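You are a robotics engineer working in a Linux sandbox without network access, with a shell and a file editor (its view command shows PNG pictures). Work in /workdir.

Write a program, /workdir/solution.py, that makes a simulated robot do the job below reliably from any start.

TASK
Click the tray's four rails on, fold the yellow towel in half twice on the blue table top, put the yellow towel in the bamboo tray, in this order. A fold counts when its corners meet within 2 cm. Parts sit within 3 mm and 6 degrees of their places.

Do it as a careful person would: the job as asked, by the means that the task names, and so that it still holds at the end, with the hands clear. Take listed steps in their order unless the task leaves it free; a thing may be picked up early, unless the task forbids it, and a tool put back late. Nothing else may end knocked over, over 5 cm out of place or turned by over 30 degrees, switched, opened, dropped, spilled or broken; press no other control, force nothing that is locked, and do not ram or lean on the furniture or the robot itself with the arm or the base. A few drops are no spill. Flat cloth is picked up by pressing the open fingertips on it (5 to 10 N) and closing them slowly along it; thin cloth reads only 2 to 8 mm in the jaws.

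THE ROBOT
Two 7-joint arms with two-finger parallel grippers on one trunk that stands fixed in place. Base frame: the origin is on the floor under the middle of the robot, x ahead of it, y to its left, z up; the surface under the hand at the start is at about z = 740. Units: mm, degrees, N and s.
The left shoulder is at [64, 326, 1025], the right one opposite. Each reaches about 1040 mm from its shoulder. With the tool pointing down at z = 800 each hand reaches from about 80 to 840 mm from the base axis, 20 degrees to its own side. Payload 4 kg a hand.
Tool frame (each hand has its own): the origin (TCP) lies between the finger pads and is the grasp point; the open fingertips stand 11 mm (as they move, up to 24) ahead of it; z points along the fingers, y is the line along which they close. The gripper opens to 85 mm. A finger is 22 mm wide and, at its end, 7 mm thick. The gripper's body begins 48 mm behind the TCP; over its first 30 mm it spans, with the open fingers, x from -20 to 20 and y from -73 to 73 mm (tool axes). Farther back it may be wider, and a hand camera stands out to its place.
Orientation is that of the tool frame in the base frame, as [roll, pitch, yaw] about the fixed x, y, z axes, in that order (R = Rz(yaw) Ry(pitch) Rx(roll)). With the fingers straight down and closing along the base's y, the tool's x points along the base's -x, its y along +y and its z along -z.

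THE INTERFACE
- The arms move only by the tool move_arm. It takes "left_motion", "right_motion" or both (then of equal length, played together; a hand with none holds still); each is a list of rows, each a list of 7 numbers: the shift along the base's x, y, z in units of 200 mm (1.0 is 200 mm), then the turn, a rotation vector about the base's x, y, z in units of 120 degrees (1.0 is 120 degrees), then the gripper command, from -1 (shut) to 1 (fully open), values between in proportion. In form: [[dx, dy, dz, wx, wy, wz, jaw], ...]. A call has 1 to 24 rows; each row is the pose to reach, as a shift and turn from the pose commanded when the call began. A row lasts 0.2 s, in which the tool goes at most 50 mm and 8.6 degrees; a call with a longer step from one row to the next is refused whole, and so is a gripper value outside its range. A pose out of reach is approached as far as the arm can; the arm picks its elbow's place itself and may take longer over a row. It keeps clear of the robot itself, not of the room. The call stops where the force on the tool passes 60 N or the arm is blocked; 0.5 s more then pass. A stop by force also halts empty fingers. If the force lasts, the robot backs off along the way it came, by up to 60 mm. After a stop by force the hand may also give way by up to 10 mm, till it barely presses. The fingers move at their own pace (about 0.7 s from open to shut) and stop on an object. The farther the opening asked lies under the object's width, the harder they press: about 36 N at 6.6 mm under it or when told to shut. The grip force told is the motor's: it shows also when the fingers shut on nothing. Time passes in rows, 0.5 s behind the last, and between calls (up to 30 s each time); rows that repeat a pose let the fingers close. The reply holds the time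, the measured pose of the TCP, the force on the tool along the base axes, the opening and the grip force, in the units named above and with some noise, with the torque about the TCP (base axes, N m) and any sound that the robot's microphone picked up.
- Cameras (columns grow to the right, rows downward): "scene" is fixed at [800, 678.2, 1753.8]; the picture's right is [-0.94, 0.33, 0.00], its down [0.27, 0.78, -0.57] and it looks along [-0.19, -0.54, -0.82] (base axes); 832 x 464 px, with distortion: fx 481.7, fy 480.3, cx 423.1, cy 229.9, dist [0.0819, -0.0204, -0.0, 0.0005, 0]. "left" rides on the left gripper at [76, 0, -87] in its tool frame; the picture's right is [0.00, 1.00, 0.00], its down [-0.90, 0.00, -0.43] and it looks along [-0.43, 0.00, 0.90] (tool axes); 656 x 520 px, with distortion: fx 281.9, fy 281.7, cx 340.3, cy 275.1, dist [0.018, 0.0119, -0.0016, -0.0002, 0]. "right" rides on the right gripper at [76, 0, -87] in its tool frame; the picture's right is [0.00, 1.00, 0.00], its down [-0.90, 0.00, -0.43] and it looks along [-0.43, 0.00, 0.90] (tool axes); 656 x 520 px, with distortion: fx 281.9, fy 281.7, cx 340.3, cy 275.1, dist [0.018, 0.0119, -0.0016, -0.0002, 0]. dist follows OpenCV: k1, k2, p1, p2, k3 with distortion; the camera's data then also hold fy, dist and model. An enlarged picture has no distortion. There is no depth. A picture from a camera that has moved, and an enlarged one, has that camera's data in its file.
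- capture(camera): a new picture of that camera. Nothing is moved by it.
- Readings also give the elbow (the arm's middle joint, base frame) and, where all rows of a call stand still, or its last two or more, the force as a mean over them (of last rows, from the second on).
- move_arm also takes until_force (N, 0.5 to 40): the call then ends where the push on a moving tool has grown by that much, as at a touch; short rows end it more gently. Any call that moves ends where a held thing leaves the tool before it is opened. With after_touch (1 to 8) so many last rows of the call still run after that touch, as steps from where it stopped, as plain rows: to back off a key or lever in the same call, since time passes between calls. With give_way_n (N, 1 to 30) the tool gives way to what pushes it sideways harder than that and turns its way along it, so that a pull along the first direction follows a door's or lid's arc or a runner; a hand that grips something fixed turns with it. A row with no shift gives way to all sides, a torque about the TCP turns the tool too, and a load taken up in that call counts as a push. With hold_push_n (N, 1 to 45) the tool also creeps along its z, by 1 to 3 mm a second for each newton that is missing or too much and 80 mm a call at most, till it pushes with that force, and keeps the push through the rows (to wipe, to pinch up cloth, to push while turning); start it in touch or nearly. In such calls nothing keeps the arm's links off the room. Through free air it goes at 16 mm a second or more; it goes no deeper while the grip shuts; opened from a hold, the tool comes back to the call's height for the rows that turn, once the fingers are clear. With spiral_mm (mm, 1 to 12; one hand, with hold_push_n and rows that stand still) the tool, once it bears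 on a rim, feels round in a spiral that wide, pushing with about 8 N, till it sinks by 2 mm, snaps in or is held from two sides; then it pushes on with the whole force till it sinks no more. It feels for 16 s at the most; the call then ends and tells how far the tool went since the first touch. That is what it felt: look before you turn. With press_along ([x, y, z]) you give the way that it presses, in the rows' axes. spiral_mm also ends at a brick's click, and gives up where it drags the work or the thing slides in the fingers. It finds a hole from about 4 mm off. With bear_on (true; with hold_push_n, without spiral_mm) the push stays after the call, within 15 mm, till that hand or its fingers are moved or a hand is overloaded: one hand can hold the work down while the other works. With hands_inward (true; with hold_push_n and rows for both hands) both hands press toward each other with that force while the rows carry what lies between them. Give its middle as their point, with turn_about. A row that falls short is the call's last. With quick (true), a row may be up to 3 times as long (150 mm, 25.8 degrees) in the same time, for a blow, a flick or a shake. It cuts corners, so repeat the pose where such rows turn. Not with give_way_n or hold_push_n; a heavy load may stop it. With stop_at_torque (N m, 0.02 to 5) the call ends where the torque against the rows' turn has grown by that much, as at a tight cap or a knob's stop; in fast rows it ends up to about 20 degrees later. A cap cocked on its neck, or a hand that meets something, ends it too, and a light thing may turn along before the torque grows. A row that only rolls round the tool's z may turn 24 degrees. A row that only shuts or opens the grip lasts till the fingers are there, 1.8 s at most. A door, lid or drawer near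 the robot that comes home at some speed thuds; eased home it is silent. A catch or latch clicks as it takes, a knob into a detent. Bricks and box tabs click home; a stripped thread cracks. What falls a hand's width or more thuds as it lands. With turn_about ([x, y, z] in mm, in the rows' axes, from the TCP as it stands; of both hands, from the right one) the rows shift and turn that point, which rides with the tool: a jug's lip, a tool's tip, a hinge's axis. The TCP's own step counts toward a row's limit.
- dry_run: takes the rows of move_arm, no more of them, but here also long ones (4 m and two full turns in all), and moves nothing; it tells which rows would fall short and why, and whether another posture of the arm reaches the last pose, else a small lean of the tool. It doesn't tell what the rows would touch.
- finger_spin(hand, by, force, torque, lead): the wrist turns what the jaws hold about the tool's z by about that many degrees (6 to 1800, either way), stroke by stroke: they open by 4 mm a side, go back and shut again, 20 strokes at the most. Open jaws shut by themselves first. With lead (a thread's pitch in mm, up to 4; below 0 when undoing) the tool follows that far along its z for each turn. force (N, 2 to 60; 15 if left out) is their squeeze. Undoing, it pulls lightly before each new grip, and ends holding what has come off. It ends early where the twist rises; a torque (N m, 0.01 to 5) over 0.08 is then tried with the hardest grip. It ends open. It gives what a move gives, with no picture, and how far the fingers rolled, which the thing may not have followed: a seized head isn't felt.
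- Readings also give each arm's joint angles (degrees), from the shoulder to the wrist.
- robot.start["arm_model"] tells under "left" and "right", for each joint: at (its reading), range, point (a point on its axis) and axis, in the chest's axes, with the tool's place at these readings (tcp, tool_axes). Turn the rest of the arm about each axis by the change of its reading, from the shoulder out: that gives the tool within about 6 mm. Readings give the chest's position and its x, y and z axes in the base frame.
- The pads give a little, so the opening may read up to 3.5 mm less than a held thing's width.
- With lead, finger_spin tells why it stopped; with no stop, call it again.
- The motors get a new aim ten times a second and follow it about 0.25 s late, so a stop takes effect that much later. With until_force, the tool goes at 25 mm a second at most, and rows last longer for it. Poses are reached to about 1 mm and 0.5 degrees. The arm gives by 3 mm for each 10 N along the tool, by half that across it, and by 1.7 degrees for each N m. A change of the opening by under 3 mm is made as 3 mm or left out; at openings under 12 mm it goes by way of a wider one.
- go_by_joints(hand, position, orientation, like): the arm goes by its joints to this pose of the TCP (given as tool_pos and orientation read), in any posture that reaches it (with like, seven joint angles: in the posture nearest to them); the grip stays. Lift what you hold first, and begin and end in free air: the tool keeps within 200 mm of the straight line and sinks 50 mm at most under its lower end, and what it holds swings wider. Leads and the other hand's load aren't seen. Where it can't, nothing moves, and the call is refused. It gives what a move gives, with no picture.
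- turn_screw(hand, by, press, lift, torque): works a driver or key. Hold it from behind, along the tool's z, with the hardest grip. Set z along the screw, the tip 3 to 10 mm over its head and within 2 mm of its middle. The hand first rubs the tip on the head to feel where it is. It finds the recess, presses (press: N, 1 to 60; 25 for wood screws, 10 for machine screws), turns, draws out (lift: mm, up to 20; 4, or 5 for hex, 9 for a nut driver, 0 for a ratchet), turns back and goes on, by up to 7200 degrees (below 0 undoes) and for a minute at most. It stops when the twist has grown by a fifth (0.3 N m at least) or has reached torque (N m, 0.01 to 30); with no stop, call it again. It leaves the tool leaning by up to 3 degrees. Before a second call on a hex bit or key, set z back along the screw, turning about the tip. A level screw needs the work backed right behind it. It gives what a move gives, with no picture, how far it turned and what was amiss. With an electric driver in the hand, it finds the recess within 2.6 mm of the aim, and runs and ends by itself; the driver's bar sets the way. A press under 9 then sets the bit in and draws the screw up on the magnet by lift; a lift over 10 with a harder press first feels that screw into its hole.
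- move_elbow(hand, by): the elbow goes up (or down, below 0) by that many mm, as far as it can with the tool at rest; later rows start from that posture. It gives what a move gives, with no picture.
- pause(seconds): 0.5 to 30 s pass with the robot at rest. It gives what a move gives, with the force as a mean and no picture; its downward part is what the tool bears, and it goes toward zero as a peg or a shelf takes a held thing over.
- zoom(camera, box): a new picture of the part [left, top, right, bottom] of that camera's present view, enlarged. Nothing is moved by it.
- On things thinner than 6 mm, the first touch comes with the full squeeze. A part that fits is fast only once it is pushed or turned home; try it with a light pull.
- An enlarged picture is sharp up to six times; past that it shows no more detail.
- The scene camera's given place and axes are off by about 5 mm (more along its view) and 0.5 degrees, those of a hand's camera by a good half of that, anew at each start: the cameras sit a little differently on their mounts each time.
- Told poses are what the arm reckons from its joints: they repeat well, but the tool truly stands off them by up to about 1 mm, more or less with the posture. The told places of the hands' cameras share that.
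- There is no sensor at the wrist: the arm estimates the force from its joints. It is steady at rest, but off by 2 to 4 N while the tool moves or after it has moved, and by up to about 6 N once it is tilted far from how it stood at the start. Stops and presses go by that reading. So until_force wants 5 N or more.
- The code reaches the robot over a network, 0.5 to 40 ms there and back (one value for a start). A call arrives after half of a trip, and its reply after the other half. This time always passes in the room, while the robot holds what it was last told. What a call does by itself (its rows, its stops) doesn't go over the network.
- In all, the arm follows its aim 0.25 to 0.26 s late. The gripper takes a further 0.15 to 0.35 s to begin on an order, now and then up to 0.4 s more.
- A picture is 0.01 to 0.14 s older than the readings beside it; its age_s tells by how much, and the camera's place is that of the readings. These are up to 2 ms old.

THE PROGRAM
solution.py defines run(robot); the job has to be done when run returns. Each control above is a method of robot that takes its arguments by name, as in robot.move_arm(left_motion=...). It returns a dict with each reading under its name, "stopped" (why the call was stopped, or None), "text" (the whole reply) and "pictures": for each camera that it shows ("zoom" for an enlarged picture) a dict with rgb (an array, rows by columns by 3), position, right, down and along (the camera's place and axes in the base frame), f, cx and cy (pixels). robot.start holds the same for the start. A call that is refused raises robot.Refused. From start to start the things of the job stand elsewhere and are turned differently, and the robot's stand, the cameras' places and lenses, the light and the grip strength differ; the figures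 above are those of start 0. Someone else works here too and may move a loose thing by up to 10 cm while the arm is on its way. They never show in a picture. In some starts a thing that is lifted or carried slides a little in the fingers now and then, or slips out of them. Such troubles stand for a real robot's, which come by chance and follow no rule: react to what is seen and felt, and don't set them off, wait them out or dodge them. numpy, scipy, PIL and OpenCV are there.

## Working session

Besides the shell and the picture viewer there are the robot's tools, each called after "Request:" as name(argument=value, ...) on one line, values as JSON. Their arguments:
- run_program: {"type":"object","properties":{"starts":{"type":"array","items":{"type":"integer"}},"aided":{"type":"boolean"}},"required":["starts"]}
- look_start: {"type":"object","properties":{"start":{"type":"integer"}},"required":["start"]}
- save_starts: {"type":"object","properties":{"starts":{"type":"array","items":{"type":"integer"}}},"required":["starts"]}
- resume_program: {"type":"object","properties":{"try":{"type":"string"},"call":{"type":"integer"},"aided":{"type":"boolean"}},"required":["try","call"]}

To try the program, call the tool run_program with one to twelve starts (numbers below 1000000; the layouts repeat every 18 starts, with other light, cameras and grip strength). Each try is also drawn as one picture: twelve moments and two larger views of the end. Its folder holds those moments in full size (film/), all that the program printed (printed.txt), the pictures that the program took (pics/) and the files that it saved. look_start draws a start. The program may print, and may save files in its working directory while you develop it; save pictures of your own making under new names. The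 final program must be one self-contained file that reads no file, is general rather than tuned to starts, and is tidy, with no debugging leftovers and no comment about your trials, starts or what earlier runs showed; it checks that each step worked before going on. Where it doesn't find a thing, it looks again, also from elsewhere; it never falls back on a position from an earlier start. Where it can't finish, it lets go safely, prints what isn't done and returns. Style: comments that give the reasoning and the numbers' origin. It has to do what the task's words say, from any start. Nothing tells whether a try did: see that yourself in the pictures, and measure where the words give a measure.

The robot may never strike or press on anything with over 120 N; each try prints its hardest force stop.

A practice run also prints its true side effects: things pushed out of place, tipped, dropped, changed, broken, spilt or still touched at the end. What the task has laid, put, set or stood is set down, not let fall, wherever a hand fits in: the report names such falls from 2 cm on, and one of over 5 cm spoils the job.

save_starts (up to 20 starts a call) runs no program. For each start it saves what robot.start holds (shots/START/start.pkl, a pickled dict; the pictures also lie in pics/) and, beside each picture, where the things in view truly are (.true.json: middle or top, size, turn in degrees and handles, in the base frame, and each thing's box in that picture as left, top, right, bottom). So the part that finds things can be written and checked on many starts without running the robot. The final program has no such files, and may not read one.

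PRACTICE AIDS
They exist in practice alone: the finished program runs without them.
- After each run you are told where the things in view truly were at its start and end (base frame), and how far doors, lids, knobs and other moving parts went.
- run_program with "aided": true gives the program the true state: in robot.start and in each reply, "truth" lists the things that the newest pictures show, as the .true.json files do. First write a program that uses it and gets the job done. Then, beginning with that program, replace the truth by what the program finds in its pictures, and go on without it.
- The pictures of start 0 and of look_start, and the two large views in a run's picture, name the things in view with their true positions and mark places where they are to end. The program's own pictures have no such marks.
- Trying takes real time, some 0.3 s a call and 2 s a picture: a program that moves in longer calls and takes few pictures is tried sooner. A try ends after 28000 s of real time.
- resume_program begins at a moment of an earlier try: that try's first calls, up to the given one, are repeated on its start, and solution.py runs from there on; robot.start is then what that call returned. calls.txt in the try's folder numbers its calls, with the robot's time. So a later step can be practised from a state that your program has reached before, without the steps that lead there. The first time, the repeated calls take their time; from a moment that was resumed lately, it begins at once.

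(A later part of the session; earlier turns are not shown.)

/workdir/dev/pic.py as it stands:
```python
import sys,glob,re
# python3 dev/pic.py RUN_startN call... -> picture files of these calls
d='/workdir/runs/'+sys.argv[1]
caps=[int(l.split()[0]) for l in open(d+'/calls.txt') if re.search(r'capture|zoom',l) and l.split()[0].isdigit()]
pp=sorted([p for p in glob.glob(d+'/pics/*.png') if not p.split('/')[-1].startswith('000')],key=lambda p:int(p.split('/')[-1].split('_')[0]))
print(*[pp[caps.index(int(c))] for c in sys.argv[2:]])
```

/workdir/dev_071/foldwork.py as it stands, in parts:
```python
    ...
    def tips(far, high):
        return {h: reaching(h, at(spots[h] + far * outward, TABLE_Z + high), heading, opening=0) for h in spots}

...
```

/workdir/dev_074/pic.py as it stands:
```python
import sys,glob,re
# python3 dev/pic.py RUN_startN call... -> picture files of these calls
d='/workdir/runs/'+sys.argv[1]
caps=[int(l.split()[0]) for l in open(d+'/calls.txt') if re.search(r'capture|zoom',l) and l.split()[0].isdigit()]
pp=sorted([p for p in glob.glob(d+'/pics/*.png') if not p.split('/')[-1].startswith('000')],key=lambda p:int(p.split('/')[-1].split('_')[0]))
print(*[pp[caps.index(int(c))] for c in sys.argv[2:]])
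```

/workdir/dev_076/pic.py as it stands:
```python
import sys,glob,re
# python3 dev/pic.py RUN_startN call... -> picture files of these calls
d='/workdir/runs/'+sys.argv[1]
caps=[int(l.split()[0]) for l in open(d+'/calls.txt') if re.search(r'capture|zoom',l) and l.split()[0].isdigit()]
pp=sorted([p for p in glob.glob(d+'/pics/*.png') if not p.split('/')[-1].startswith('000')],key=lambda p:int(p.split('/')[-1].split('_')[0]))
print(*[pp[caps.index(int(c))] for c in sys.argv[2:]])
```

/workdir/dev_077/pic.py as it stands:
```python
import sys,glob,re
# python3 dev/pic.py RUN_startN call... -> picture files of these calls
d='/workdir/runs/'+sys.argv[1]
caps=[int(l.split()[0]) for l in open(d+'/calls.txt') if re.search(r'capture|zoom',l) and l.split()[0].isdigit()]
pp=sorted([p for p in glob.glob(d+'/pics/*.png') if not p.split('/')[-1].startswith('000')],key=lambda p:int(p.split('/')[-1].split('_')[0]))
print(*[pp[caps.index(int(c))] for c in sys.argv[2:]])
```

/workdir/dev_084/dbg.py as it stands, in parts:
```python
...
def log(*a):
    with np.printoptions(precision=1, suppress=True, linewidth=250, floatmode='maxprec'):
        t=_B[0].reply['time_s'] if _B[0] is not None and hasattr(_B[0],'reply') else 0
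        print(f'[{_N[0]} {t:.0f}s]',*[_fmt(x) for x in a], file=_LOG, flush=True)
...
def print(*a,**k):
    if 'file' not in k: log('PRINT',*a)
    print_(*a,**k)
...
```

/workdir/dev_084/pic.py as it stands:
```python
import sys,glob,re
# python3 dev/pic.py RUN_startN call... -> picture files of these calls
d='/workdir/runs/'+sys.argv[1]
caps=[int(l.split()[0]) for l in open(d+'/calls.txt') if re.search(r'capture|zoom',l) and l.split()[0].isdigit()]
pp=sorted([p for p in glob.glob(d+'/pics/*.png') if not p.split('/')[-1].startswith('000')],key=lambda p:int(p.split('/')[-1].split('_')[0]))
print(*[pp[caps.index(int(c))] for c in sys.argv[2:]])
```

Request:
run_program(starts=[203,204,205,206,207,208,209,210,211,212,213,214], aided=true)

```text
start 203: the program ran to its end; ended at 790 s after 592 calls; force stops 0; side effects: none; picture: runs/085_start203/film.png
truly, at the start (base frame, mm): bamboo tray middle [506.0, -350.0, 758.0], turned 103.0 degrees; long tray rail middle [623.0, 274.0, 747.0], turned 29.0 degrees; long tray rail middle [426.0, 283.0, 747.0], turned 95.0 degrees; short tray rail middle [355.0, 33.0, 747.0], turned 132.0 degrees; short tray rail middle [373.0, 180.0, 747.0], turned 45.0 degrees; yellow towel middle [532.0, -32.0, 758.0], its own corners [[454.0, 70.0, 741.0], [464.0, -67.0, 741.0], [639.0, -98.0, 744.0], [580.0, 84.0, 741.0]], 24% lying open; bamboo tray top [506.0, -350.0, 748.0], turned -77.0 degrees; cutlery holder middle [508.0, 510.0, 784.0], turned -90.0 degrees; cutlery divider middle [411.0, 510.0, 795.0], turned -90.0 degrees; cutlery divider middle [375.0, 510.0, 795.0], turned -90.0 degrees; divider packing middle [393.0, 510.0, 752.0], turned -90.0 degrees
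truly, at the end (base frame, mm): bamboo tray middle [453.0, -291.0, 758.0], turned 178.0 degrees; long tray rail middle [559.0, -294.0, 779.0], turned 178.0 degrees; long tray rail middle [347.0, -288.0, 779.0], turned 178.0 degrees; short tray rail middle [457.0, -148.0, 779.0], turned -2.0 degrees; short tray rail middle [448.0, -434.0, 779.0], turned -2.0 degrees; yellow towel middle [458.0, -295.0, 753.0], its own corners [[516.0, -409.0, 753.0], [526.0, -406.0, 754.0], [527.0, -408.0, 750.0], [516.0, -405.0, 749.0]], 24% lying open; blue table top top [571.0, -65.0, 740.0], turned 90.0 degrees; bamboo tray top [453.0, -291.0, 748.0], turned -2.0 degrees; cutlery holder middle [508.0, 510.0, 784.0], turned -90.0 degrees; glass prong middle [441.0, 595.0, 801.0], turned -90.0 degrees; glass prong middle [485.0, 595.0, 801.0], turned -90.0 degrees; glass prong middle [529.0, 595.0, 801.0], turned -90.0 degrees; prong packing middle [463.0, 595.0, 753.0], turned -90.0 degrees
Trying again, because the fingers did not get the corner flat
The rails are on, and the folded towel lies in the tray.

start 204: the program ran to its end; ended at 910 s after 697 calls; force stops 0; side effects: none; picture: runs/085_start204/film.png
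truly, at the start (base frame, mm): bamboo tray middle [626.0, -293.0, 758.0], turned -28.0 degrees; long tray rail middle [453.0, 408.0, 753.0], turned -92.0 degrees; long tray rail middle [520.0, 298.0, 753.0], turned -101.0 degrees; short tray rail middle [525.0, 214.0, 747.0], turned 7.0 degrees; short tray rail middle [437.0, 31.0, 747.0], turned -98.0 degrees; yellow towel middle [569.0, 9.0, 760.0], its own corners [[508.0, 109.0, 741.0], [505.0, -34.0, 741.0], [683.0, -53.0, 741.0], [629.0, 137.0, 741.0]], 22% lying open; blue table top top [621.0, -15.0, 740.0], turned 90.0 degrees; bamboo tray top [626.0, -293.0, 748.0], turned 152.0 degrees; cutlery divider middle [461.0, 560.0, 795.0], turned -90.0 degrees; cutlery divider middle [425.0, 560.0, 795.0], turned -90.0 degrees; cutlery holder middle [558.0, 560.0, 784.0], turned -90.0 degrees; divider packing middle [443.0, 560.0, 752.0], turned -90.0 degrees
truly, at the end (base frame, mm): bamboo tray middle [452.0, -290.0, 758.0], turned -1.0 degrees; long tray rail middle [346.0, -287.0, 779.0], turned 179.0 degrees; long tray rail middle [558.0, -292.0, 779.0], turned -1.0 degrees; short tray rail middle [449.0, -433.0, 779.0], turned -2.0 degrees; short tray rail middle [456.0, -147.0, 779.0], turned -1.0 degrees; yellow towel middle [446.0, -290.0, 753.0], its own corners [[515.0, -401.0, 754.0], [515.0, -405.0, 752.0], [516.0, -401.0, 751.0], [515.0, -399.0, 749.0]], 25% lying open; blue table top top [621.0, -15.0, 740.0], turned 90.0 degrees; bamboo tray top [452.0, -290.0, 748.0], turned 179.0 degrees; cutlery divider middle [425.0, 560.0, 795.0], turned -90.0 degrees; cutlery divider middle [461.0, 560.0, 795.0], turned -90.0 degrees; drain bung middle [363.0, 560.0, 751.0], turned -90.0 degrees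; divider packing middle [443.0, 560.0, 752.0], turned -90.0 degrees; cutlery holder middle [558.0, 560.0, 784.0], turned -90.0 degrees; glass prong middle [447.0, 645.0, 801.0], turned -90.0 degrees; glass prong middle [491.0, 645.0, 801.0], turned -90.0 degrees; glass prong middle [535.0, 645.0, 801.0], turned -90.0 degrees
Trying again, because the jaws missed the rail
Trying again, because stopped in row 3 (right hand): the held thing left the tool
The rails are on, and the folded towel lies in the tray.

start 205: the program ran to its end; ended at 773 s after 583 calls; force stops 0; side effects: none; picture: runs/085_start205/film.png
truly, at the start (base frame, mm): bamboo tray middle [660.0, -311.0, 758.0], turned 83.0 degrees; long tray rail middle [576.0, 399.0, 747.0], turned 109.0 degrees; long tray rail middle [623.0, 314.0, 753.0], turned -92.0 degrees; short tray rail middle [718.0, 141.0, 747.0], turned -23.0 degrees; short tray rail middle [431.0, 84.0, 747.0], turned -107.0 degrees; yellow towel middle [619.0, -41.0, 760.0], its own corners [[558.0, 59.0, 741.0], [555.0, -84.0, 741.0], [733.0, -103.0, 741.0], [679.0, 87.0, 741.0]], 22% lying open; blue table top top [671.0, -65.0, 740.0], turned 90.0 degrees; bamboo tray top [660.0, -311.0, 748.0], turned -97.0 degrees; cutlery divider middle [475.0, 510.0, 795.0], turned -90.0 degrees; cutlery divider middle [511.0, 510.0, 795.0], turned -90.0 degrees; cutlery holder middle [608.0, 510.0, 784.0], turned -90.0 degrees; divider packing middle [493.0, 510.0, 752.0], turned -90.0 degrees; drain bung middle [413.0, 510.0, 751.0], turned -90.0 degrees; glass prong middle [497.0, 595.0, 801.0], turned -90.0 degrees; glass prong middle [541.0, 595.0, 801.0], turned -90.0 degrees
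truly, at the end (base frame, mm): bamboo tray middle [493.0, -290.0, 758.0], turned 178.0 degrees; long tray rail middle [387.0, -287.0, 779.0], turned 178.0 degrees; long tray rail middle [599.0, -293.0, 779.0], turned -2.0 degrees; short tray rail middle [489.0, -433.0, 779.0], turned 178.0 degrees; short tray rail middle [497.0, -147.0, 779.0], turned 178.0 degrees; yellow towel middle [481.0, -295.0, 752.0], its own corners [[540.0, -411.0, 753.0], [549.0, -408.0, 753.0], [550.0, -408.0, 750.0], [551.0, -405.0, 749.0]], 25% lying open; blue table top top [671.0, -65.0, 740.0], turned 90.0 degrees; bamboo tray top [493.0, -290.0, 748.0], turned -2.0 degrees; cutlery divider middle [475.0, 510.0, 795.0], turned -90.0 degrees; cutlery divider middle [511.0, 510.0, 795.0], turned -90.0 degrees; drain bung middle [413.0, 510.0, 751.0], turned -90.0 degrees; divider packing middle [493.0, 510.0, 752.0], turned -90.0 degrees; cutlery holder middle [608.0, 510.0, 784.0], turned -90.0 degrees; hoop rail middle [373.0, 684.0, 751.0], turned -91.0 degrees
Trying again, because a pose was out of reach
The rails are on, and the folded towel lies in the tray.

start 206: the program ran to its end; ended at 642 s after 485 calls; force stops 0; side effects: none; picture: runs/085_start206/film.png
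truly, at the start (base frame, mm): bamboo tray middle [572.0, -396.0, 758.0], turned -126.0 degrees; long tray rail middle [524.0, 323.0, 753.0], turned -92.0 degrees; long tray rail middle [477.0, 240.0, 753.0], turned -66.0 degrees; short tray rail middle [619.0, 120.0, 747.0], turned 33.0 degrees; short tray rail middle [432.0, 80.0, 747.0], turned -118.0 degrees; yellow towel middle [569.0, -91.0, 760.0], its own corners [[508.0, 9.0, 741.0], [505.0, -134.0, 741.0], [683.0, -153.0, 741.0], [629.0, 37.0, 741.0]], 22% lying open; blue table top top [621.0, -115.0, 740.0], turned 90.0 degrees; bamboo tray top [572.0, -396.0, 748.0], turned 54.0 degrees; cutlery divider middle [425.0, 460.0, 795.0], turned -90.0 degrees; cutlery divider middle [461.0, 460.0, 795.0], turned -90.0 degrees; cutlery holder middle [558.0, 460.0, 784.0], turned -90.0 degrees
truly, at the end (base frame, mm): bamboo tray middle [456.0, -289.0, 758.0], turned -177.0 degrees; long tray rail middle [351.0, -294.0, 779.0], turned -177.0 degrees; long tray rail middle [562.0, -284.0, 779.0], turned -177.0 degrees; short tray rail middle [450.0, -146.0, 779.0], turned 3.0 degrees; short tray rail middle [463.0, -431.0, 779.0], turned 3.0 degrees; yellow towel middle [458.0, -292.0, 753.0], its own corners [[521.0, -405.0, 751.0], [536.0, -397.0, 756.0], [536.0, -399.0, 751.0], [532.0, -397.0, 749.0]], 25% lying open; blue table top top [621.0, -115.0, 740.0], turned 90.0 degrees; bamboo tray top [456.0, -289.0, 748.0], turned 3.0 degrees; cutlery divider middle [425.0, 460.0, 795.0], turned -90.0 degrees; cutlery divider middle [461.0, 460.0, 795.0], turned -90.0 degrees; drain bung middle [363.0, 460.0, 751.0], turned -90.0 degrees; divider packing middle [443.0, 460.0, 752.0], turned -90.0 degrees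; cutlery holder middle [558.0, 460.0, 784.0], turned -90.0 degrees
The rails are on, and the folded towel lies in the tray.

start 207: the program ran to its end; ended at 690 s after 524 calls; force stops 1, the hardest at 60 N; side effects: none; picture: runs/085_start207/film.png
truly, at the start (base frame, mm): bamboo tray middle [503.0, -351.0, 758.0], turned 10.0 degrees; long tray rail middle [504.0, 406.0, 747.0], turned 133.0 degrees; long tray rail middle [407.0, 265.0, 753.0], turned -82.0 degrees; short tray rail middle [533.0, 175.0, 747.0], turned -145.0 degrees; short tray rail middle [322.0, 39.0, 747.0], turned 93.0 degrees; yellow towel middle [519.0, -41.0, 760.0], its own corners [[458.0, 59.0, 741.0], [455.0, -84.0, 741.0], [633.0, -103.0, 741.0], [579.0, 87.0, 741.0]], 22% lying open; blue table top top [571.0, -65.0, 740.0], turned 90.0 degrees; bamboo tray top [503.0, -351.0, 748.0], turned -170.0 degrees; cutlery divider middle [411.0, 510.0, 795.0], turned -90.0 degrees; cutlery divider middle [375.0, 510.0, 795.0], turned -90.0 degrees; cutlery holder middle [508.0, 510.0, 784.0], turned -90.0 degrees
truly, at the end (base frame, mm): bamboo tray middle [453.0, -291.0, 758.0], turned 179.0 degrees; long tray rail middle [347.0, -289.0, 779.0], turned 179.0 degrees; long tray rail middle [559.0, -293.0, 779.0], turned -1.0 degrees; short tray rail middle [451.0, -434.0, 779.0], turned 179.0 degrees; short tray rail middle [456.0, -148.0, 779.0], turned 179.0 degrees; yellow towel middle [452.0, -294.0, 753.0], its own corners [[522.0, -399.0, 758.0], [534.0, -400.0, 753.0], [530.0, -403.0, 749.0], [513.0, -405.0, 749.0]], 25% lying open; blue table top top [571.0, -65.0, 740.0], turned 90.0 degrees; bamboo tray top [453.0, -291.0, 748.0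], turned -1.0 degrees; cutlery divider middle [411.0, 510.0, 795.0], turned -90.0 degrees; cutlery divider middle [375.0, 510.0, 795.0], turned -90.0 degrees; cutlery holder middle [508.0, 510.0, 784.0], turned -90.0 degrees; divider packing middle [393.0, 510.0, 752.0], turned -90.0 degrees; glass prong middle [397.0, 595.0, 801.0], turned -90.0 degrees; glass prong middle [441.0, 595.0, 801.0], turned -90.0 degrees; drain bung middle [313.0, 510.0, 751.0], turned -90.0 degrees; glass prong middle [485.0, 595.0, 801.0], turned -90.0 degrees
Trying again, because stopped in row 17 (left hand): the force on the tool passed its limit at 60 N (the readings are from after the stop)
The rails are on, and the folded towel lies in the tray.

start 208: the program ran to its end; ended at 834 s after 618 calls; force stops 0; side effects: none; picture: runs/085_start208/film.png
truly, at the start (base frame, mm): bamboo tray middle [428.0, -419.0, 758.0], turned 112.0 degrees; long tray rail middle [351.0, 402.0, 747.0], turned 72.0 degrees; long tray rail middle [606.0, 278.0, 747.0], turned -16.0 degrees; short tray rail middle [321.0, 299.0, 753.0], turned 19.0 degrees; short tray rail middle [368.0, 159.0, 747.0], turned -171.0 degrees; yellow towel middle [517.0, 4.0, 760.0], its own corners [[454.0, 113.0, 741.0], [449.0, -36.0, 741.0], [605.0, -86.0, 741.0], [612.0, 114.0, 741.0]], 23% lying open; blue table top top [521.0, -15.0, 740.0], turned 90.0 degrees; bamboo tray top [428.0, -419.0, 748.0], turned -68.0 degrees
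truly, at the end (base frame, mm): bamboo tray middle [451.0, -295.0, 758.0], turned 178.0 degrees; long tray rail middle [345.0, -291.0, 779.0], turned 178.0 degrees; long tray rail middle [557.0, -299.0, 779.0], turned -2.0 degrees; short tray rail middle [446.0, -438.0, 779.0], turned -2.0 degrees; short tray rail middle [456.0, -152.0, 779.0], turned -2.0 degrees; yellow towel middle [447.0, -297.0, 754.0], its own corners [[508.0, -413.0, 751.0], [517.0, -405.0, 754.0], [519.0, -408.0, 752.0], [517.0, -402.0, 750.0]], 24% lying open; blue table top top [521.0, -15.0, 740.0], turned 90.0 degrees; bamboo tray top [451.0, -295.0, 748.0], turned -2.0 degrees; cutlery holder middle [458.0, 560.0, 784.0], turned -90.0 degrees; glass prong middle [479.0, 645.0, 801.0], turned -90.0 degrees; drain bung middle [263.0, 560.0, 751.0], turned -90.0 degrees
Trying again, because stopped in row 6 (left hand): the held thing left the tool
Trying again, because stopped in row 3 (left hand): the held thing left the tool
Trying again, because the jaws missed the rail
Trying again, because stopped in row 11 (right hand): the held thing left the tool
Trying again, because stopped in row 13 (right hand): the held thing left the tool
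The rails are on, and the folded towel lies in the tray.

start 209: the program ran to its end; ended at 563 s after 399 calls; force stops 0; side effects: none; picture: runs/085_start209/film.png
truly, at the start (base frame, mm): bamboo tray middle [520.0, -415.0, 758.0], turned -2.0 degrees; long tray rail middle [541.0, 249.0, 747.0], turned -80.0 degrees; long tray rail middle [360.0, 151.0, 747.0], turned 20.0 degrees; short tray rail middle [346.0, -116.0, 747.0], turned 114.0 degrees; short tray rail middle [521.0, 133.0, 747.0], turned -135.0 degrees; yellow towel middle [561.0, -128.0, 758.0], its own corners [[501.0, -35.0, 741.0], [494.0, -181.0, 744.0], [658.0, -221.0, 742.0], [645.0, -12.0, 746.0]], 22% lying open; blue table top top [571.0, -165.0, 740.0], turned 90.0 degrees; bamboo tray top [520.0, -415.0, 748.0], turned 178.0 degrees; cutlery holder middle [508.0, 410.0, 784.0], turned -90.0 degrees; cutlery divider middle [411.0, 410.0, 795.0], turned -90.0 degrees; cutlery divider middle [375.0, 410.0, 795.0], turned -90.0 degrees
truly, at the end (base frame, mm): bamboo tray middle [450.0, -294.0, 758.0], turned -1.0 degrees; long tray rail middle [344.0, -291.0, 779.0], turned -1.0 degrees; long tray rail middle [556.0, -296.0, 779.0], turned -1.0 degrees; short tray rail middle [446.0, -437.0, 779.0], turned -1.0 degrees; short tray rail middle [453.0, -151.0, 779.0], turned -2.0 degrees; yellow towel middle [449.0, -293.0, 753.0], its own corners [[511.0, -408.0, 760.0], [520.0, -403.0, 755.0], [521.0, -403.0, 751.0], [521.0, -400.0, 749.0]], 25% lying open; blue table top top [571.0, -165.0, 740.0], turned 90.0 degrees; bamboo tray top [450.0, -294.0, 748.0], turned 179.0 degrees; cutlery divider middle [411.0, 410.0, 795.0], turned -90.0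 degrees; cutlery divider middle [375.0, 410.0, 795.0], turned -90.0 degrees; cutlery holder middle [508.0, 410.0, 784.0], turned -90.0 degrees; divider packing middle [393.0, 410.0, 752.0], turned -90.0 degrees; drain bung middle [313.0, 410.0, 751.0], turned -90.0 degrees; hoop rail middle [273.0, 584.0, 751.0], turned -91.0 degrees
The rails are on, and the folded towel lies in the tray.

start 210: the program ran to its end; ended at 762 s after 549 calls; force stops 0; side effects: none; picture: runs/085_start210/film.png
truly, at the start (base frame, mm): bamboo tray middle [557.0, -400.0, 758.0], turned 103.0 degrees; long tray rail middle [626.0, 284.0, 753.0], turned -67.0 degrees; long tray rail middle [563.0, 366.0, 747.0], turned 90.0 degrees; short tray rail middle [606.0, 68.0, 747.0], turned -179.0 degrees; short tray rail middle [468.0, 121.0, 747.0], turned -110.0 degrees; yellow towel middle [626.0, -103.0, 759.0], its own corners [[580.0, 7.0, 741.0], [550.0, -141.0, 741.0], [728.0, -201.0, 741.0], [721.0, -2.0, 741.0]], 22% lying open; blue table top top [620.0, -115.0, 740.0], turned 90.0 degrees; bamboo tray top [557.0, -400.0, 748.0], turned -77.0 degrees; cutlery divider middle [461.0, 460.0, 795.0], turned -90.0 degrees; cutlery divider middle [425.0, 460.0, 795.0], turned -90.0 degrees; cutlery holder middle [558.0, 460.0, 784.0], turned -90.0 degrees; divider packing middle [443.0, 460.0, 752.0], turned -90.0 degrees; drain bung middle [363.0, 460.0, 751.0], turned -90.0 degrees; glass prong middle [535.0, 545.0, 801.0], turned -90.0 degrees; glass prong middle [491.0, 545.0, 801.0], turned -90.0 degrees; glass prong middle [579.0, 545.0, 801.0], turned -90.0 degrees
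truly, at the end (base frame, mm): bamboo tray middle [448.0, -294.0, 758.0], turned 179.0 degrees; long tray rail middle [342.0, -292.0, 779.0], turned -1.0 degrees; long tray rail middle [554.0, -297.0, 779.0], turned 179.0 degrees; short tray rail middle [451.0, -152.0, 779.0], turned -1.0 degrees; short tray rail middle [445.0, -437.0, 779.0], turned -1.0 degrees; yellow towel middle [450.0, -299.0, 753.0], its own corners [[515.0, -410.0, 753.0], [515.0, -416.0, 752.0], [517.0, -414.0, 749.0], [497.0, -414.0, 749.0]], 25% lying open; blue table top top [620.0, -115.0, 740.0], turned 90.0 degrees; bamboo tray top [448.0, -294.0, 748.0], turned -1.0 degrees; cutlery divider middle [425.0, 460.0, 795.0], turned -90.0 degrees; cutlery divider middle [461.0, 460.0, 795.0], turned -90.0 degrees; glass prong middle [447.0, 545.0, 801.0], turned -90.0 degrees; drain bung middle [363.0, 460.0, 751.0], turned -90.0 degrees; divider packing middle [443.0, 460.0, 752.0], turned -90.0 degrees; glass prong middle [491.0, 545.0, 801.0], turned -90.0 degrees; cutlery holder middle [558.0, 460.0, 784.0], turned -90.0 degrees; glass prong middle [535.0, 545.0, 801.0], turned -90.0 degrees
Trying again, because the jaws missed the rail
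The rails are on, and the folded towel lies in the tray.

start 211: the program ran to its end; ended at 674 s after 526 calls; force stops 0; side effects: none; picture: runs/085_start211/film.png
truly, at the start (base frame, mm): bamboo tray middle [532.0, -330.0, 758.0], turned -119.0 degrees; long tray rail middle [451.0, 316.0, 753.0], turned -79.0 degrees; long tray rail middle [489.0, 421.0, 747.0], turned -76.0 degrees; short tray rail middle [467.0, 174.0, 747.0], turned -77.0 degrees; short tray rail middle [358.0, 92.0, 747.0], turned -113.0 degrees; yellow towel middle [519.0, -41.0, 760.0], its own corners [[458.0, 59.0, 741.0], [455.0, -84.0, 741.0], [633.0, -103.0, 741.0], [579.0, 87.0, 741.0]], 22% lying open; blue table top top [570.0, -65.0, 740.0], turned 90.0 degrees; bamboo tray top [532.0, -330.0, 748.0], turned 61.0 degrees; cutlery holder middle [508.0, 510.0, 784.0], turned -90.0 degrees; cutlery divider middle [411.0, 510.0, 795.0], turned -90.0 degrees; cutlery divider middle [375.0, 510.0, 795.0], turned -90.0 degrees
truly, at the end (base frame, mm): bamboo tray middle [450.0, -301.0, 758.0], turned -176.0 degrees; long tray rail middle [556.0, -293.0, 779.0], turned -176.0 degrees; long tray rail middle [344.0, -309.0, 779.0], turned 4.0 degrees; short tray rail middle [439.0, -158.0, 779.0], turned 5.0 degrees; short tray rail middle [461.0, -444.0, 779.0], turned 4.0 degrees; yellow towel middle [456.0, -278.0, 756.0], its own corners [[518.0, -378.0, 751.0], [542.0, -295.0, 799.0], [547.0, -286.0, 794.0], [556.0, -372.0, 772.0]], 27% lying open; blue table top top [570.0, -65.0, 740.0], turned 90.0 degrees; bamboo tray top [450.0, -301.0, 748.0], turned 4.0 degrees; cutlery divider middle [411.0, 510.0, 795.0], turned -90.0 degrees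; cutlery divider middle [375.0, 510.0, 795.0], turned -90.0 degrees; cutlery holder middle [508.0, 510.0, 784.0], turned -90.0 degrees; divider packing middle [393.0, 510.0, 752.0], turned -90.0 degrees; glass prong middle [397.0, 595.0, 801.0], turned -90.0 degrees; glass prong middle [441.0, 595.0, 801.0], turned -90.0 degrees; drain bung middle [313.0, 510.0, 751.0], turned -90.0 degrees; glass prong middle [485.0, 595.0, 801.0], turned -90.0 degrees
The rails are on, and the folded towel lies in the tray.

start 212: the program ran to its end; ended at 1021 s after 779 calls; force stops 0; side effects: none; picture: runs/085_start212/film.png
truly, at the start (base frame, mm): bamboo tray middle [529.0, -338.0, 758.0], turned 18.0 degrees; long tray rail middle [498.0, 481.0, 747.0], turned -86.0 degrees; long tray rail middle [644.0, 414.0, 747.0], turned -94.0 degrees; short tray rail middle [606.0, 290.0, 747.0], turned 129.0 degrees; short tray rail middle [439.0, 240.0, 747.0], turned -58.0 degrees; yellow towel middle [669.0, 74.0, 759.0], its own corners [[587.0, 170.0, 741.0], [620.0, 22.0, 741.0], [789.0, 18.0, 745.0], [742.0, 176.0, 761.0]], 22% lying open; blue table top top [670.0, 35.0, 740.0], turned 90.0 degrees; bamboo tray top [529.0, -338.0, 748.0], turned -162.0 degrees; cutlery divider middle [475.0, 610.0, 795.0], turned -90.0 degrees; cutlery divider middle [511.0, 610.0, 795.0], turned -90.0 degrees; divider packing middle [493.0, 610.0, 752.0], turned -90.0 degrees; drain bung middle [413.0, 610.0, 751.0], turned -90.0 degrees
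truly, at the end (base frame, mm): bamboo tray middle [485.0, -290.0, 758.0], turned 0.0 degrees; long tray rail middle [379.0, -290.0, 779.0], turned -180.0 degrees; long tray rail middle [591.0, -290.0, 779.0], turned 0.0 degrees; short tray rail middle [485.0, -433.0, 779.0], turned 0.0 degrees; short tray rail middle [484.0, -147.0, 779.0], turned -180.0 degrees; yellow towel middle [488.0, -291.0, 754.0], its own corners [[555.0, -401.0, 753.0], [561.0, -403.0, 751.0], [562.0, -401.0, 749.0], [545.0, -405.0, 750.0]], 25% lying open; blue table top top [670.0, 35.0, 740.0], turned 90.0 degrees; bamboo tray top [485.0, -290.0, 748.0], turned -180.0 degrees; cutlery divider middle [475.0, 610.0, 795.0], turned -90.0 degrees; cutlery divider middle [511.0, 610.0, 795.0], turned -90.0 degrees; divider packing middle [493.0, 610.0, 752.0], turned -90.0 degrees; glass prong middle [497.0, 695.0, 801.0], turned -90.0 degrees; cutlery holder middle [608.0, 610.0, 784.0], turned -90.0 degrees; glass prong middle [541.0, 695.0, 801.0], turned -90.0 degrees; glass prong middle [585.0, 695.0, 801.0], turned -90.0 degrees; prong packing middle [563.0, 695.0, 753.0], turned -90.0 degrees
Trying again, because stopped in row 3 (left hand): the held thing left the tool
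Trying again, because stopped in row 13 (left hand): the held thing left the tool
Trying again, because stopped in row 10 (left hand): the held thing left the tool
Trying again, because stopped in row 3 (left hand): the held thing left the tool
Trying again, because stopped in row 3 (left hand): the held thing left the tool
Trying again, because stopped in row 3 (left hand): the held thing left the tool
Trying again, because a pose was out of reach
The rails are on, and the folded towel lies in the tray.

start 213: the program ran to its end; ended at 941 s after 704 calls; force stops 0; side effects: none; picture: runs/085_start213/film.png
truly, at the start (base frame, mm): bamboo tray middle [524.0, -246.0, 758.0], turned 92.0 degrees; long tray rail middle [506.0, 391.0, 747.0], turned -102.0 degrees; long tray rail middle [583.0, 234.0, 747.0], turned -113.0 degrees; short tray rail middle [299.0, 360.0, 747.0], turned -133.0 degrees; short tray rail middle [310.0, 123.0, 747.0], turned 54.0 degrees; yellow towel middle [469.0, 9.0, 760.0], its own corners [[408.0, 109.0, 741.0], [405.0, -34.0, 741.0], [583.0, -53.0, 741.0], [529.0, 137.0, 741.0]], 22% lying open; blue table top top [521.0, -15.0, 740.0], turned 90.0 degrees; bamboo tray top [524.0, -246.0, 748.0], turned -88.0 degrees; cutlery holder middle [458.0, 560.0, 784.0], turned -90.0 degrees; cutlery divider middle [361.0, 560.0, 795.0], turned -90.0 degrees
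truly, at the end (base frame, mm): bamboo tray middle [460.0, -292.0, 758.0], turned 175.0 degrees; long tray rail middle [565.0, -300.0, 779.0], turned 175.0 degrees; long tray rail middle [354.0, -283.0, 779.0], turned 175.0 degrees; short tray rail middle [448.0, -434.0, 779.0], turned 175.0 degrees; short tray rail middle [471.0, -149.0, 779.0], turned 175.0 degrees; yellow towel middle [444.0, -288.0, 753.0], its own corners [[509.0, -371.0, 754.0], [521.0, -397.0, 754.0], [521.0, -393.0, 749.0], [501.0, -399.0, 750.0]], 26% lying open; blue table top top [521.0, -15.0, 740.0], turned 90.0 degrees; bamboo tray top [460.0, -292.0, 748.0], turned -5.0 degrees; cutlery divider middle [361.0, 560.0, 795.0], turned -90.0 degrees; cutlery divider middle [325.0, 560.0, 795.0], turned -90.0 degrees; cutlery holder middle [458.0, 560.0, 784.0], turned -90.0 degrees; divider packing middle [343.0, 560.0, 752.0], turned -90.0 degrees; glass prong middle [391.0, 645.0, 801.0], turned -90.0 degrees; glass prong middle [435.0, 645.0, 801.0], turned -90.0 degrees; glass prong middle [347.0, 645.0, 801.0], turned -90.0 degrees; glass prong middle [479.0, 645.0, 801.0], turned -90.0 degrees
Trying again, because the fingers did not get the corner flat
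Trying again, because the fingers did not get the corner flat
The rails are on, and the folded towel lies in the tray.

start 214: the program ran to its end; ended at 760 s after 554 calls; force stops 0; side effects: none; picture: runs/085_start214/film.png
truly, at the start (base frame, mm): bamboo tray middle [559.0, -289.0, 758.0], turned -170.0 degrees; long tray rail middle [569.0, 462.0, 747.0], turned 51.0 degrees; long tray rail middle [594.0, 332.0, 747.0], turned -82.0 degrees; short tray rail middle [625.0, 254.0, 747.0], turned -175.0 degrees; short tray rail middle [521.0, 112.0, 747.0], turned -116.0 degrees; yellow towel middle [729.0, -12.0, 759.0], its own corners [[663.0, 98.0, 741.0], [650.0, -60.0, 741.0], [835.0, -84.0, 744.0], [811.0, 103.0, 741.0]], 25% lying open; bamboo tray top [559.0, -289.0, 748.0], turned 10.0 degrees; cutlery divider middle [525.0, 560.0, 795.0], turned -90.0 degrees; cutlery divider middle [561.0, 560.0, 795.0], turned -90.0 degrees; drain bung middle [463.0, 560.0, 751.0], turned -90.0 degrees; divider packing middle [543.0, 560.0, 752.0], turned -90.0 degrees; cutlery holder middle [658.0, 560.0, 784.0], turned -90.0 degrees
truly, at the end (base frame, mm): bamboo tray middle [535.0, -289.0, 758.0], turned -179.0 degrees; long tray rail middle [429.0, -291.0, 779.0], turned 1.0 degrees; long tray rail middle [641.0, -288.0, 779.0], turned 1.0 degrees; short tray rail middle [533.0, -146.0, 779.0], turned 1.0 degrees; short tray rail middle [538.0, -432.0, 779.0], turned 1.0 degrees; yellow towel middle [528.0, -286.0, 753.0], its own corners [[599.0, -393.0, 755.0], [600.0, -395.0, 753.0], [598.0, -400.0, 751.0], [598.0, -391.0, 749.0]], 24% lying open; blue table top top [721.0, -15.0, 740.0], turned 90.0 degrees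; bamboo tray top [535.0, -289.0, 748.0], turned 1.0 degrees; cutlery divider middle [525.0, 560.0, 795.0], turned -90.0 degrees; drain bung middle [463.0, 560.0, 751.0], turned -90.0 degrees; cutlery divider middle [561.0, 560.0, 795.0], turned -90.0 degrees; divider packing middle [543.0, 560.0, 752.0], turned -90.0 degrees; glass prong middle [547.0, 645.0, 801.0], turned -90.0 degrees; glass prong middle [591.0, 645.0, 801.0], turned -90.0 degrees; cutlery holder middle [658.0, 560.0, 784.0], turned -90.0 degrees; glass prong middle [635.0, 645.0, 801.0], turned -90.0 degrees
The rails are on, and the folded towel lies in the tray.
```

```bash
cd /workdir; echo "P2t P1t P1b"; python3 dev/an10.py 085; python3 dev/an11.py 085; cat > dev/an13.py <<'E'
import re,sys,glob,json,numpy as np
C=lambda l:np.array(json.loads(re.search(r'\[\[.*?\]\]',l).group(0)),float)
fr=lambda a:np.array([[np.cos(np.radians(a)),np.sin(np.radians(a))],[-np.sin(np.radians(a)),np.cos(np.radians(a))]])
S=lambda v:'('+' '.join('%3d'%x for x in np.round(v))+')'
mx=lambda c:np.linalg.norm(c[:,None]-c,axis=2).max()
for run in sys.argv[1:]:
 for d in sorted(glob.glob(f'/workdir/runs/{run}_*')):
    L=open(d+'/log.txt').read().split('\n'); out=''; cs=[]
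    for i,l in enumerate(L):
        if 'carried' in l and not out: cs=[]; tips=C(l.split('tips')[1])[:,:2]
        if 'corners (' in l and 'pinched' not in L[i-1]: cs.append(np.array([float(x) for x in re.findall(r'-?\d+\.?\d*',l.split('corners')[1])]).reshape(2,2))
        if 'TRIAL 0.9' in l:
            out=d[-3:]+' '+' '.join(S((c[0]-c[1])@fr(65).T) for c in cs)+' tipdist %d'%np.linalg.norm(tips[0]-tips[1])+l.split('crease')[1]
        if out and 'FOLD2' in l: out+=' F2 %d'%mx(C(L[i-1]))+l.split('FOLD2')[1][:50]
        if out and 'STOWED' in l: out+=' END %d'%mx(C(L[i-1]))
    if out: print(out)
E
python3 dev/an13.py 085
```

```text
P2t P1t P1b
085.203 F1 ( 15   4)( 17   6) ir ( 29   2)(  6  -2) | 18 ( -1  18)(  3  10)( -1   9) | 11 (  3  11)( -1  11)(  2   1)
085.204 F1 ( 10   2)(  9  -2) ir (  5  -1)( -1  -1) | 13 ( -1  12)(  2   1)( -3   1) |  7 (  2   1)(  0   1)( -4   1)
085.205 F1 ( 13   3)( 20   1) ir ( -1   0)(  3   2) | 11 (  0  11)( -3   9)( -3   6) | 13 (  3  -1)( -3  10)(  0   1)
085.206 F1 ( -2   4)( 15   4) ir ( -9   6)(  6   6) | 10 (  2   8)( -3   7)(  2   0) | 18 (  2   4)( -6  15)(  2   0)
085.207 F1 (  5   7)( 15   2) ir ( -1   5)(  6   3) | 17 (  0  16)(  3   9)(  3  -1) | 22 ( -2  17)(  4   8)(  3  -4)
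085.208 F1 (  0   1)( 17   2) ir ( -2   2)(  7   1) | 10 (  5   8)( -2   7)(  0   3) | 14 (  6   2)( -5  11)(  3   2)
085.209 F1 ( 18   0)(  5  -5) ir ( -3   2)( -2   1) | 14 ( -2  10)(  2   3)(  2   1) | 17 (  3   0)( -5  10)(  0   1)
085.210 F1 ( 10   5)( 12  -9) ir ( -1   0)(  4   0) | 15 (  1  15)(  7   4)( -4   6) | 20 (  0  20)(  4   2)( -2   2)
085.211 F1 ( 10   7)(  9  -2) ir ( 13   8)(-14   4) | 25 (-23   9)( -9  18)(-10   7) | 106 (-86  -9)(-92  29)( -9   5)
085.212 F1 (  7   4)( 11  -7) ir (  3  -1)( -2  -4) | 17 ( -2  16)(  9   3)( -1   4) | 17 ( -4  17)(  0   7)( -2   1)
085.213 F1 ( 14   7)( 12  -4) ir ( 22   7)( -5   1) | 27 ( -4  23)( 19  11)( -7   4) | 29 ( -6  20)( 22  12)( -4   0)
085.214 F1 ( 23   1)( 20  -6) ir (  2  -2)(  6  -2) | 11 (  3  10)(  1   7)( -3   7) |  9 (  9   0)(  7  -1)(  5  -2)
085.203 R( -1 -22   0) w3.40/2.70tip( 34  21)>( 15   4  -1) L(  0  19   0) w4.90/2.70tip( 33 -14)>( 17   6   1)  (0.93 -10.2) top  19
085.204 R( -2 -22   0) w6.00/2.30tip( 38  23)>( 10   2   2) L( -1  13   1) w5.60/2.30tip( 31 -17)>(  9  -2   2)  (0.90 -5.00) top  14
085.205 R(  0 -16   0) w7.20/2.40tip( 37  19)>( 13   3   2) L(  0  16   5) w6.40/2.40tip( 33 -12)>( 20   1   2)  (0.91 -9.75) top  19
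085.206 R( -1 -20   0) w6.00/2.40tip( 33  20)>( -2   4  -1) L(  0  16   1) w5.20/2.40tip( 30 -13)>( 15   4   1)  (0.91 -6.75) top  16
085.207 R(  1  -6  14) w4.00/3.30tip( 34  23)>(  5   7  10) L(  0  15   0) w2.30/2.30tip( 35 -17)>( 15   2   1)  (0.90 -5.00) top  14
085.208 R(  0 -21   1) w2.70/2.70tip( 34  23)>(  0   1   2) L(  0  16   1) w3.20/2.70tip( 32 -19)>( 17   2   2)  (0.93 -6.75) top  14
085.209 R( -1 -13   1) w4.30/2.80tip( 37  22)>( 18   0   5) L(  0  15   0) w5.20/2.40tip( 35 -17)>(  5  -5   2)  (0.87 -2.75) top  24
085.210 R( -1 -14  -2) w7.40/2.30tip( 36  22)>( 10   5   0) L( -1   8  16) w3.10/3.10tip( 44 -19)>( 12  -9  11)  (0.87 -12.2) top  18
085.211 R(  0 -17   3) w7.20/2.40tip( 33  23)>( 10   7   1) L(  0  15   1) w2.40/2.40tip( 29 -14)>(  9  -2  -1)  (0.92 -9.25) top  32
085.212 R( -1 -22   1) w6.00/2.40tip( 35  21)>(  7   4   2) L( -1  17   2) w2.40/2.40tip( 33 -16)>( 11  -7   2)  (0.91 -7.75) top  31
085.213 R( -1 -15  -1) w7.50/2.30tip( 36  25)>( 14   7   1) L( -1  16   2) w6.80/2.30tip( 31 -18)>( 12  -4   2)  (0.92 -13.5) top  25
085.214 R( -1 -18   1) w8.40/2.50tip( 36  19)>( 23   1   1) L( -1  11   3) w7.10/2.50tip( 32 -14)>( 20  -6   4)  (0.90 -5.00) top  19
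203 (219  -1) tipdist 166 (161.5 174.5) F2 18 [163.1 235.4 172.4 228.9] [6.5 6.3 6.3 6.5] 1.99  END 11
204 (216  -5) (218  -8) tipdist 163 (162.5 157.5) F2 12 [161.1 234.7 166.9 225.3] [4.5 6.9 6.9 4.5] 5.00  END 6
205 (219  -8) tipdist 166 (163.5 214.5) F2 11 [159.6 235.9 171.7 230. ] [3.9 8.8 8.8 6. ] 2.27  END 13
206 (222  -6) tipdist 161 (164.5 171.5) F2 9 [160.5 234.4 169.2 228.9] [3.9 9.5 9.5 6.4] 0.70  END 17
207 (219 -10) tipdist 169 (162.5 164.5) F2 17 [162.4 236.8 173.9 224.8] [ 4.7 12.2 12.2  3.2] 6 END 21
208 (227  -1) tipdist 161 (163.5 166.5) F2 9 [155.6 233.2 171.1 229.8] [4.9 8.7 8.7 5.5] 1.22  END 14
209 (221   5) tipdist 166 (158.5 158.5) F2 13 [156.5 234.  170.2 226.8] [4.8 6.4 6.4 5.7] 0.16  END 16
210 (220  -4) tipdist 164 (162.5 164.5) F2 14 [160.6 233.9 169.7 231.3] [ 5.1 10.  10.   4.5] 0 END 20
211 (231  -5) tipdist 143 (163.5 181.5) F2 24 [163.4 237.2 174.1 236.7] [ 8.2  8.2 14.6 14.6] 4 END 105
212 (217  -2) (218  -5) tipdist 168 (163.5 214.5) F2 17 [162.7 235.5 168.3 225.5] [5.9 7.2 7.2 3.5] 1.17  END 17
213 (212  -5) (215  -4) (215  -7) tipdist 149 (167.5 169.5) F2 27 [153.  235.7 177.6 227.7] [ 2.6 10.2 10.2  4.3] 4 END 29
214 (223 -11) tipdist 165 (160.5 214.5) F2 10 [157.6 232.2 167.8 229.3] [4.4 6.4 6.4 4.5] 3.76  END 9
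```

```bash
cd /workdir; cat > dev/zi.py <<'E'
import cv2,numpy as np,subprocess,sys
rows=[]
for run in sys.argv[2:]:
    d=f'/workdir/runs/{sys.argv[1]}_start{run}/'
    L=open(d+'log.txt').read().split('\n')
    calls=[int(l[1:].split()[0]) for l in L if 'FOLD1' in l or 'IRON1' in l][:3]
    ims=[]
    for c in calls:
        f=subprocess.check_output(['python3','dev/pic.py',sys.argv[1]+'_start'+run,str(c)]).decode().split()[0]
        ims.append(cv2.resize(cv2.imread(f)[50:290,160:520],None,fx=1.7,fy=1.7,interpolation=cv2.INTER_CUBIC))
    rows.append(np.hstack(ims))
cv2.imwrite('pics/m.png',np.vstack(rows))
E
python3 dev/zi.py 085 203 213 211; for s in 203 213 211; do grep -a -B1 "IRON1\|FOLD1" runs/085_start$s/log.txt | grep -v "^--" | cut -c1-120; done
```

```text
[363 497s] see 0.52 [[440,-13,744],[425,-17,745],[417,287,741],[434,293,742]] (16 304 18 306 301 310) 0.51 759
[363 497s] FOLD1 [322.  230.8 323.9 226.7] [ 5.5 13.2 13.2  5.5] 10.9 misfit 13.6
[399 538s] see 0.51 [[453,-15,743],[428,-18,746],[416,290,741],[428,293,742]] (25 308 12 309 307 311) 0.50 757
[399 538s] IRON1 [319.3 231.6 320.8 220.9] [3.3 5.7 5.7 5.3] 8.55 misfit 15.3
[435 579s] see 0.51 [[453,-17,743],[424,-19,746],[414,292,741],[420,290,743]] (29 311 7 309 311 309) 0.50 757
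[435 579s] IRON1 [317.8 227.4 320.7 224.6] [3.3 3.  6.9 6.9] 3.51 misfit 6.86
[388 523s] see 0.51 [[437,-15,743],[423,-22,742],[415,295,741],[427,291,743]] (16 317 13 306 311 313) 0.51 765
[388 523s] FOLD1 [321.3 226.3 319.4 225.8] [2.4 6.2 6.2 2.5] 3.07 misfit 6.18
[424 565s] see 0.51 [[449,-19,743],[425,-26,742],[406,290,741],[404,290,742]] (25 317 2 312 312 317) 0.51 757
[424 565s] IRON1 [319.7 224.4 321.8 224.4] [3.  5.9 5.9 3.5] 4.37 misfit 5.92
[460 608s] see 0.51 [[443,-17,743],[421,-24,742],[395,292,741],[390,293,742]] (23 317 5 314 313 319) 0.50 757
[460 608s] IRON1 [323.2 223.8 321.5 222.9] [2.5 4.7 4.7 3.6] 2.49 misfit 6.22
[367 466s] see 0.51 [[435,-21,743],[425,-28,742],[421,284,745],[430,282,744]] (12 312 9 303 305 310) 0.49 772
[367 466s] FOLD1 [325.1 228.  317.2 218.6] [3.6 4.6 4.2 4.7] 1.21 misfit 10.7
[403 508s] see 0.50 [[445,-24,743],[427,-32,742],[411,285,742],[408,283,750]] (20 317 9 309 311 316) 0.49 757
[403 508s] IRON1 [315.3 223.9 323.3 213.2] [2.2 5.5 6.1 9.3] 1.06 misfit 21.5
[439 550s] see 0.50 [[435,-20,743],[422,-28,742],[409,288,741],[395,292,741]] (15 316 15 315 309 321) 0.48 757
[439 550s] IRON1 [315.6 224.7 325.4 213.5] [2.3 5.4 3.9 4.8] 6.59 misfit 21.0
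```

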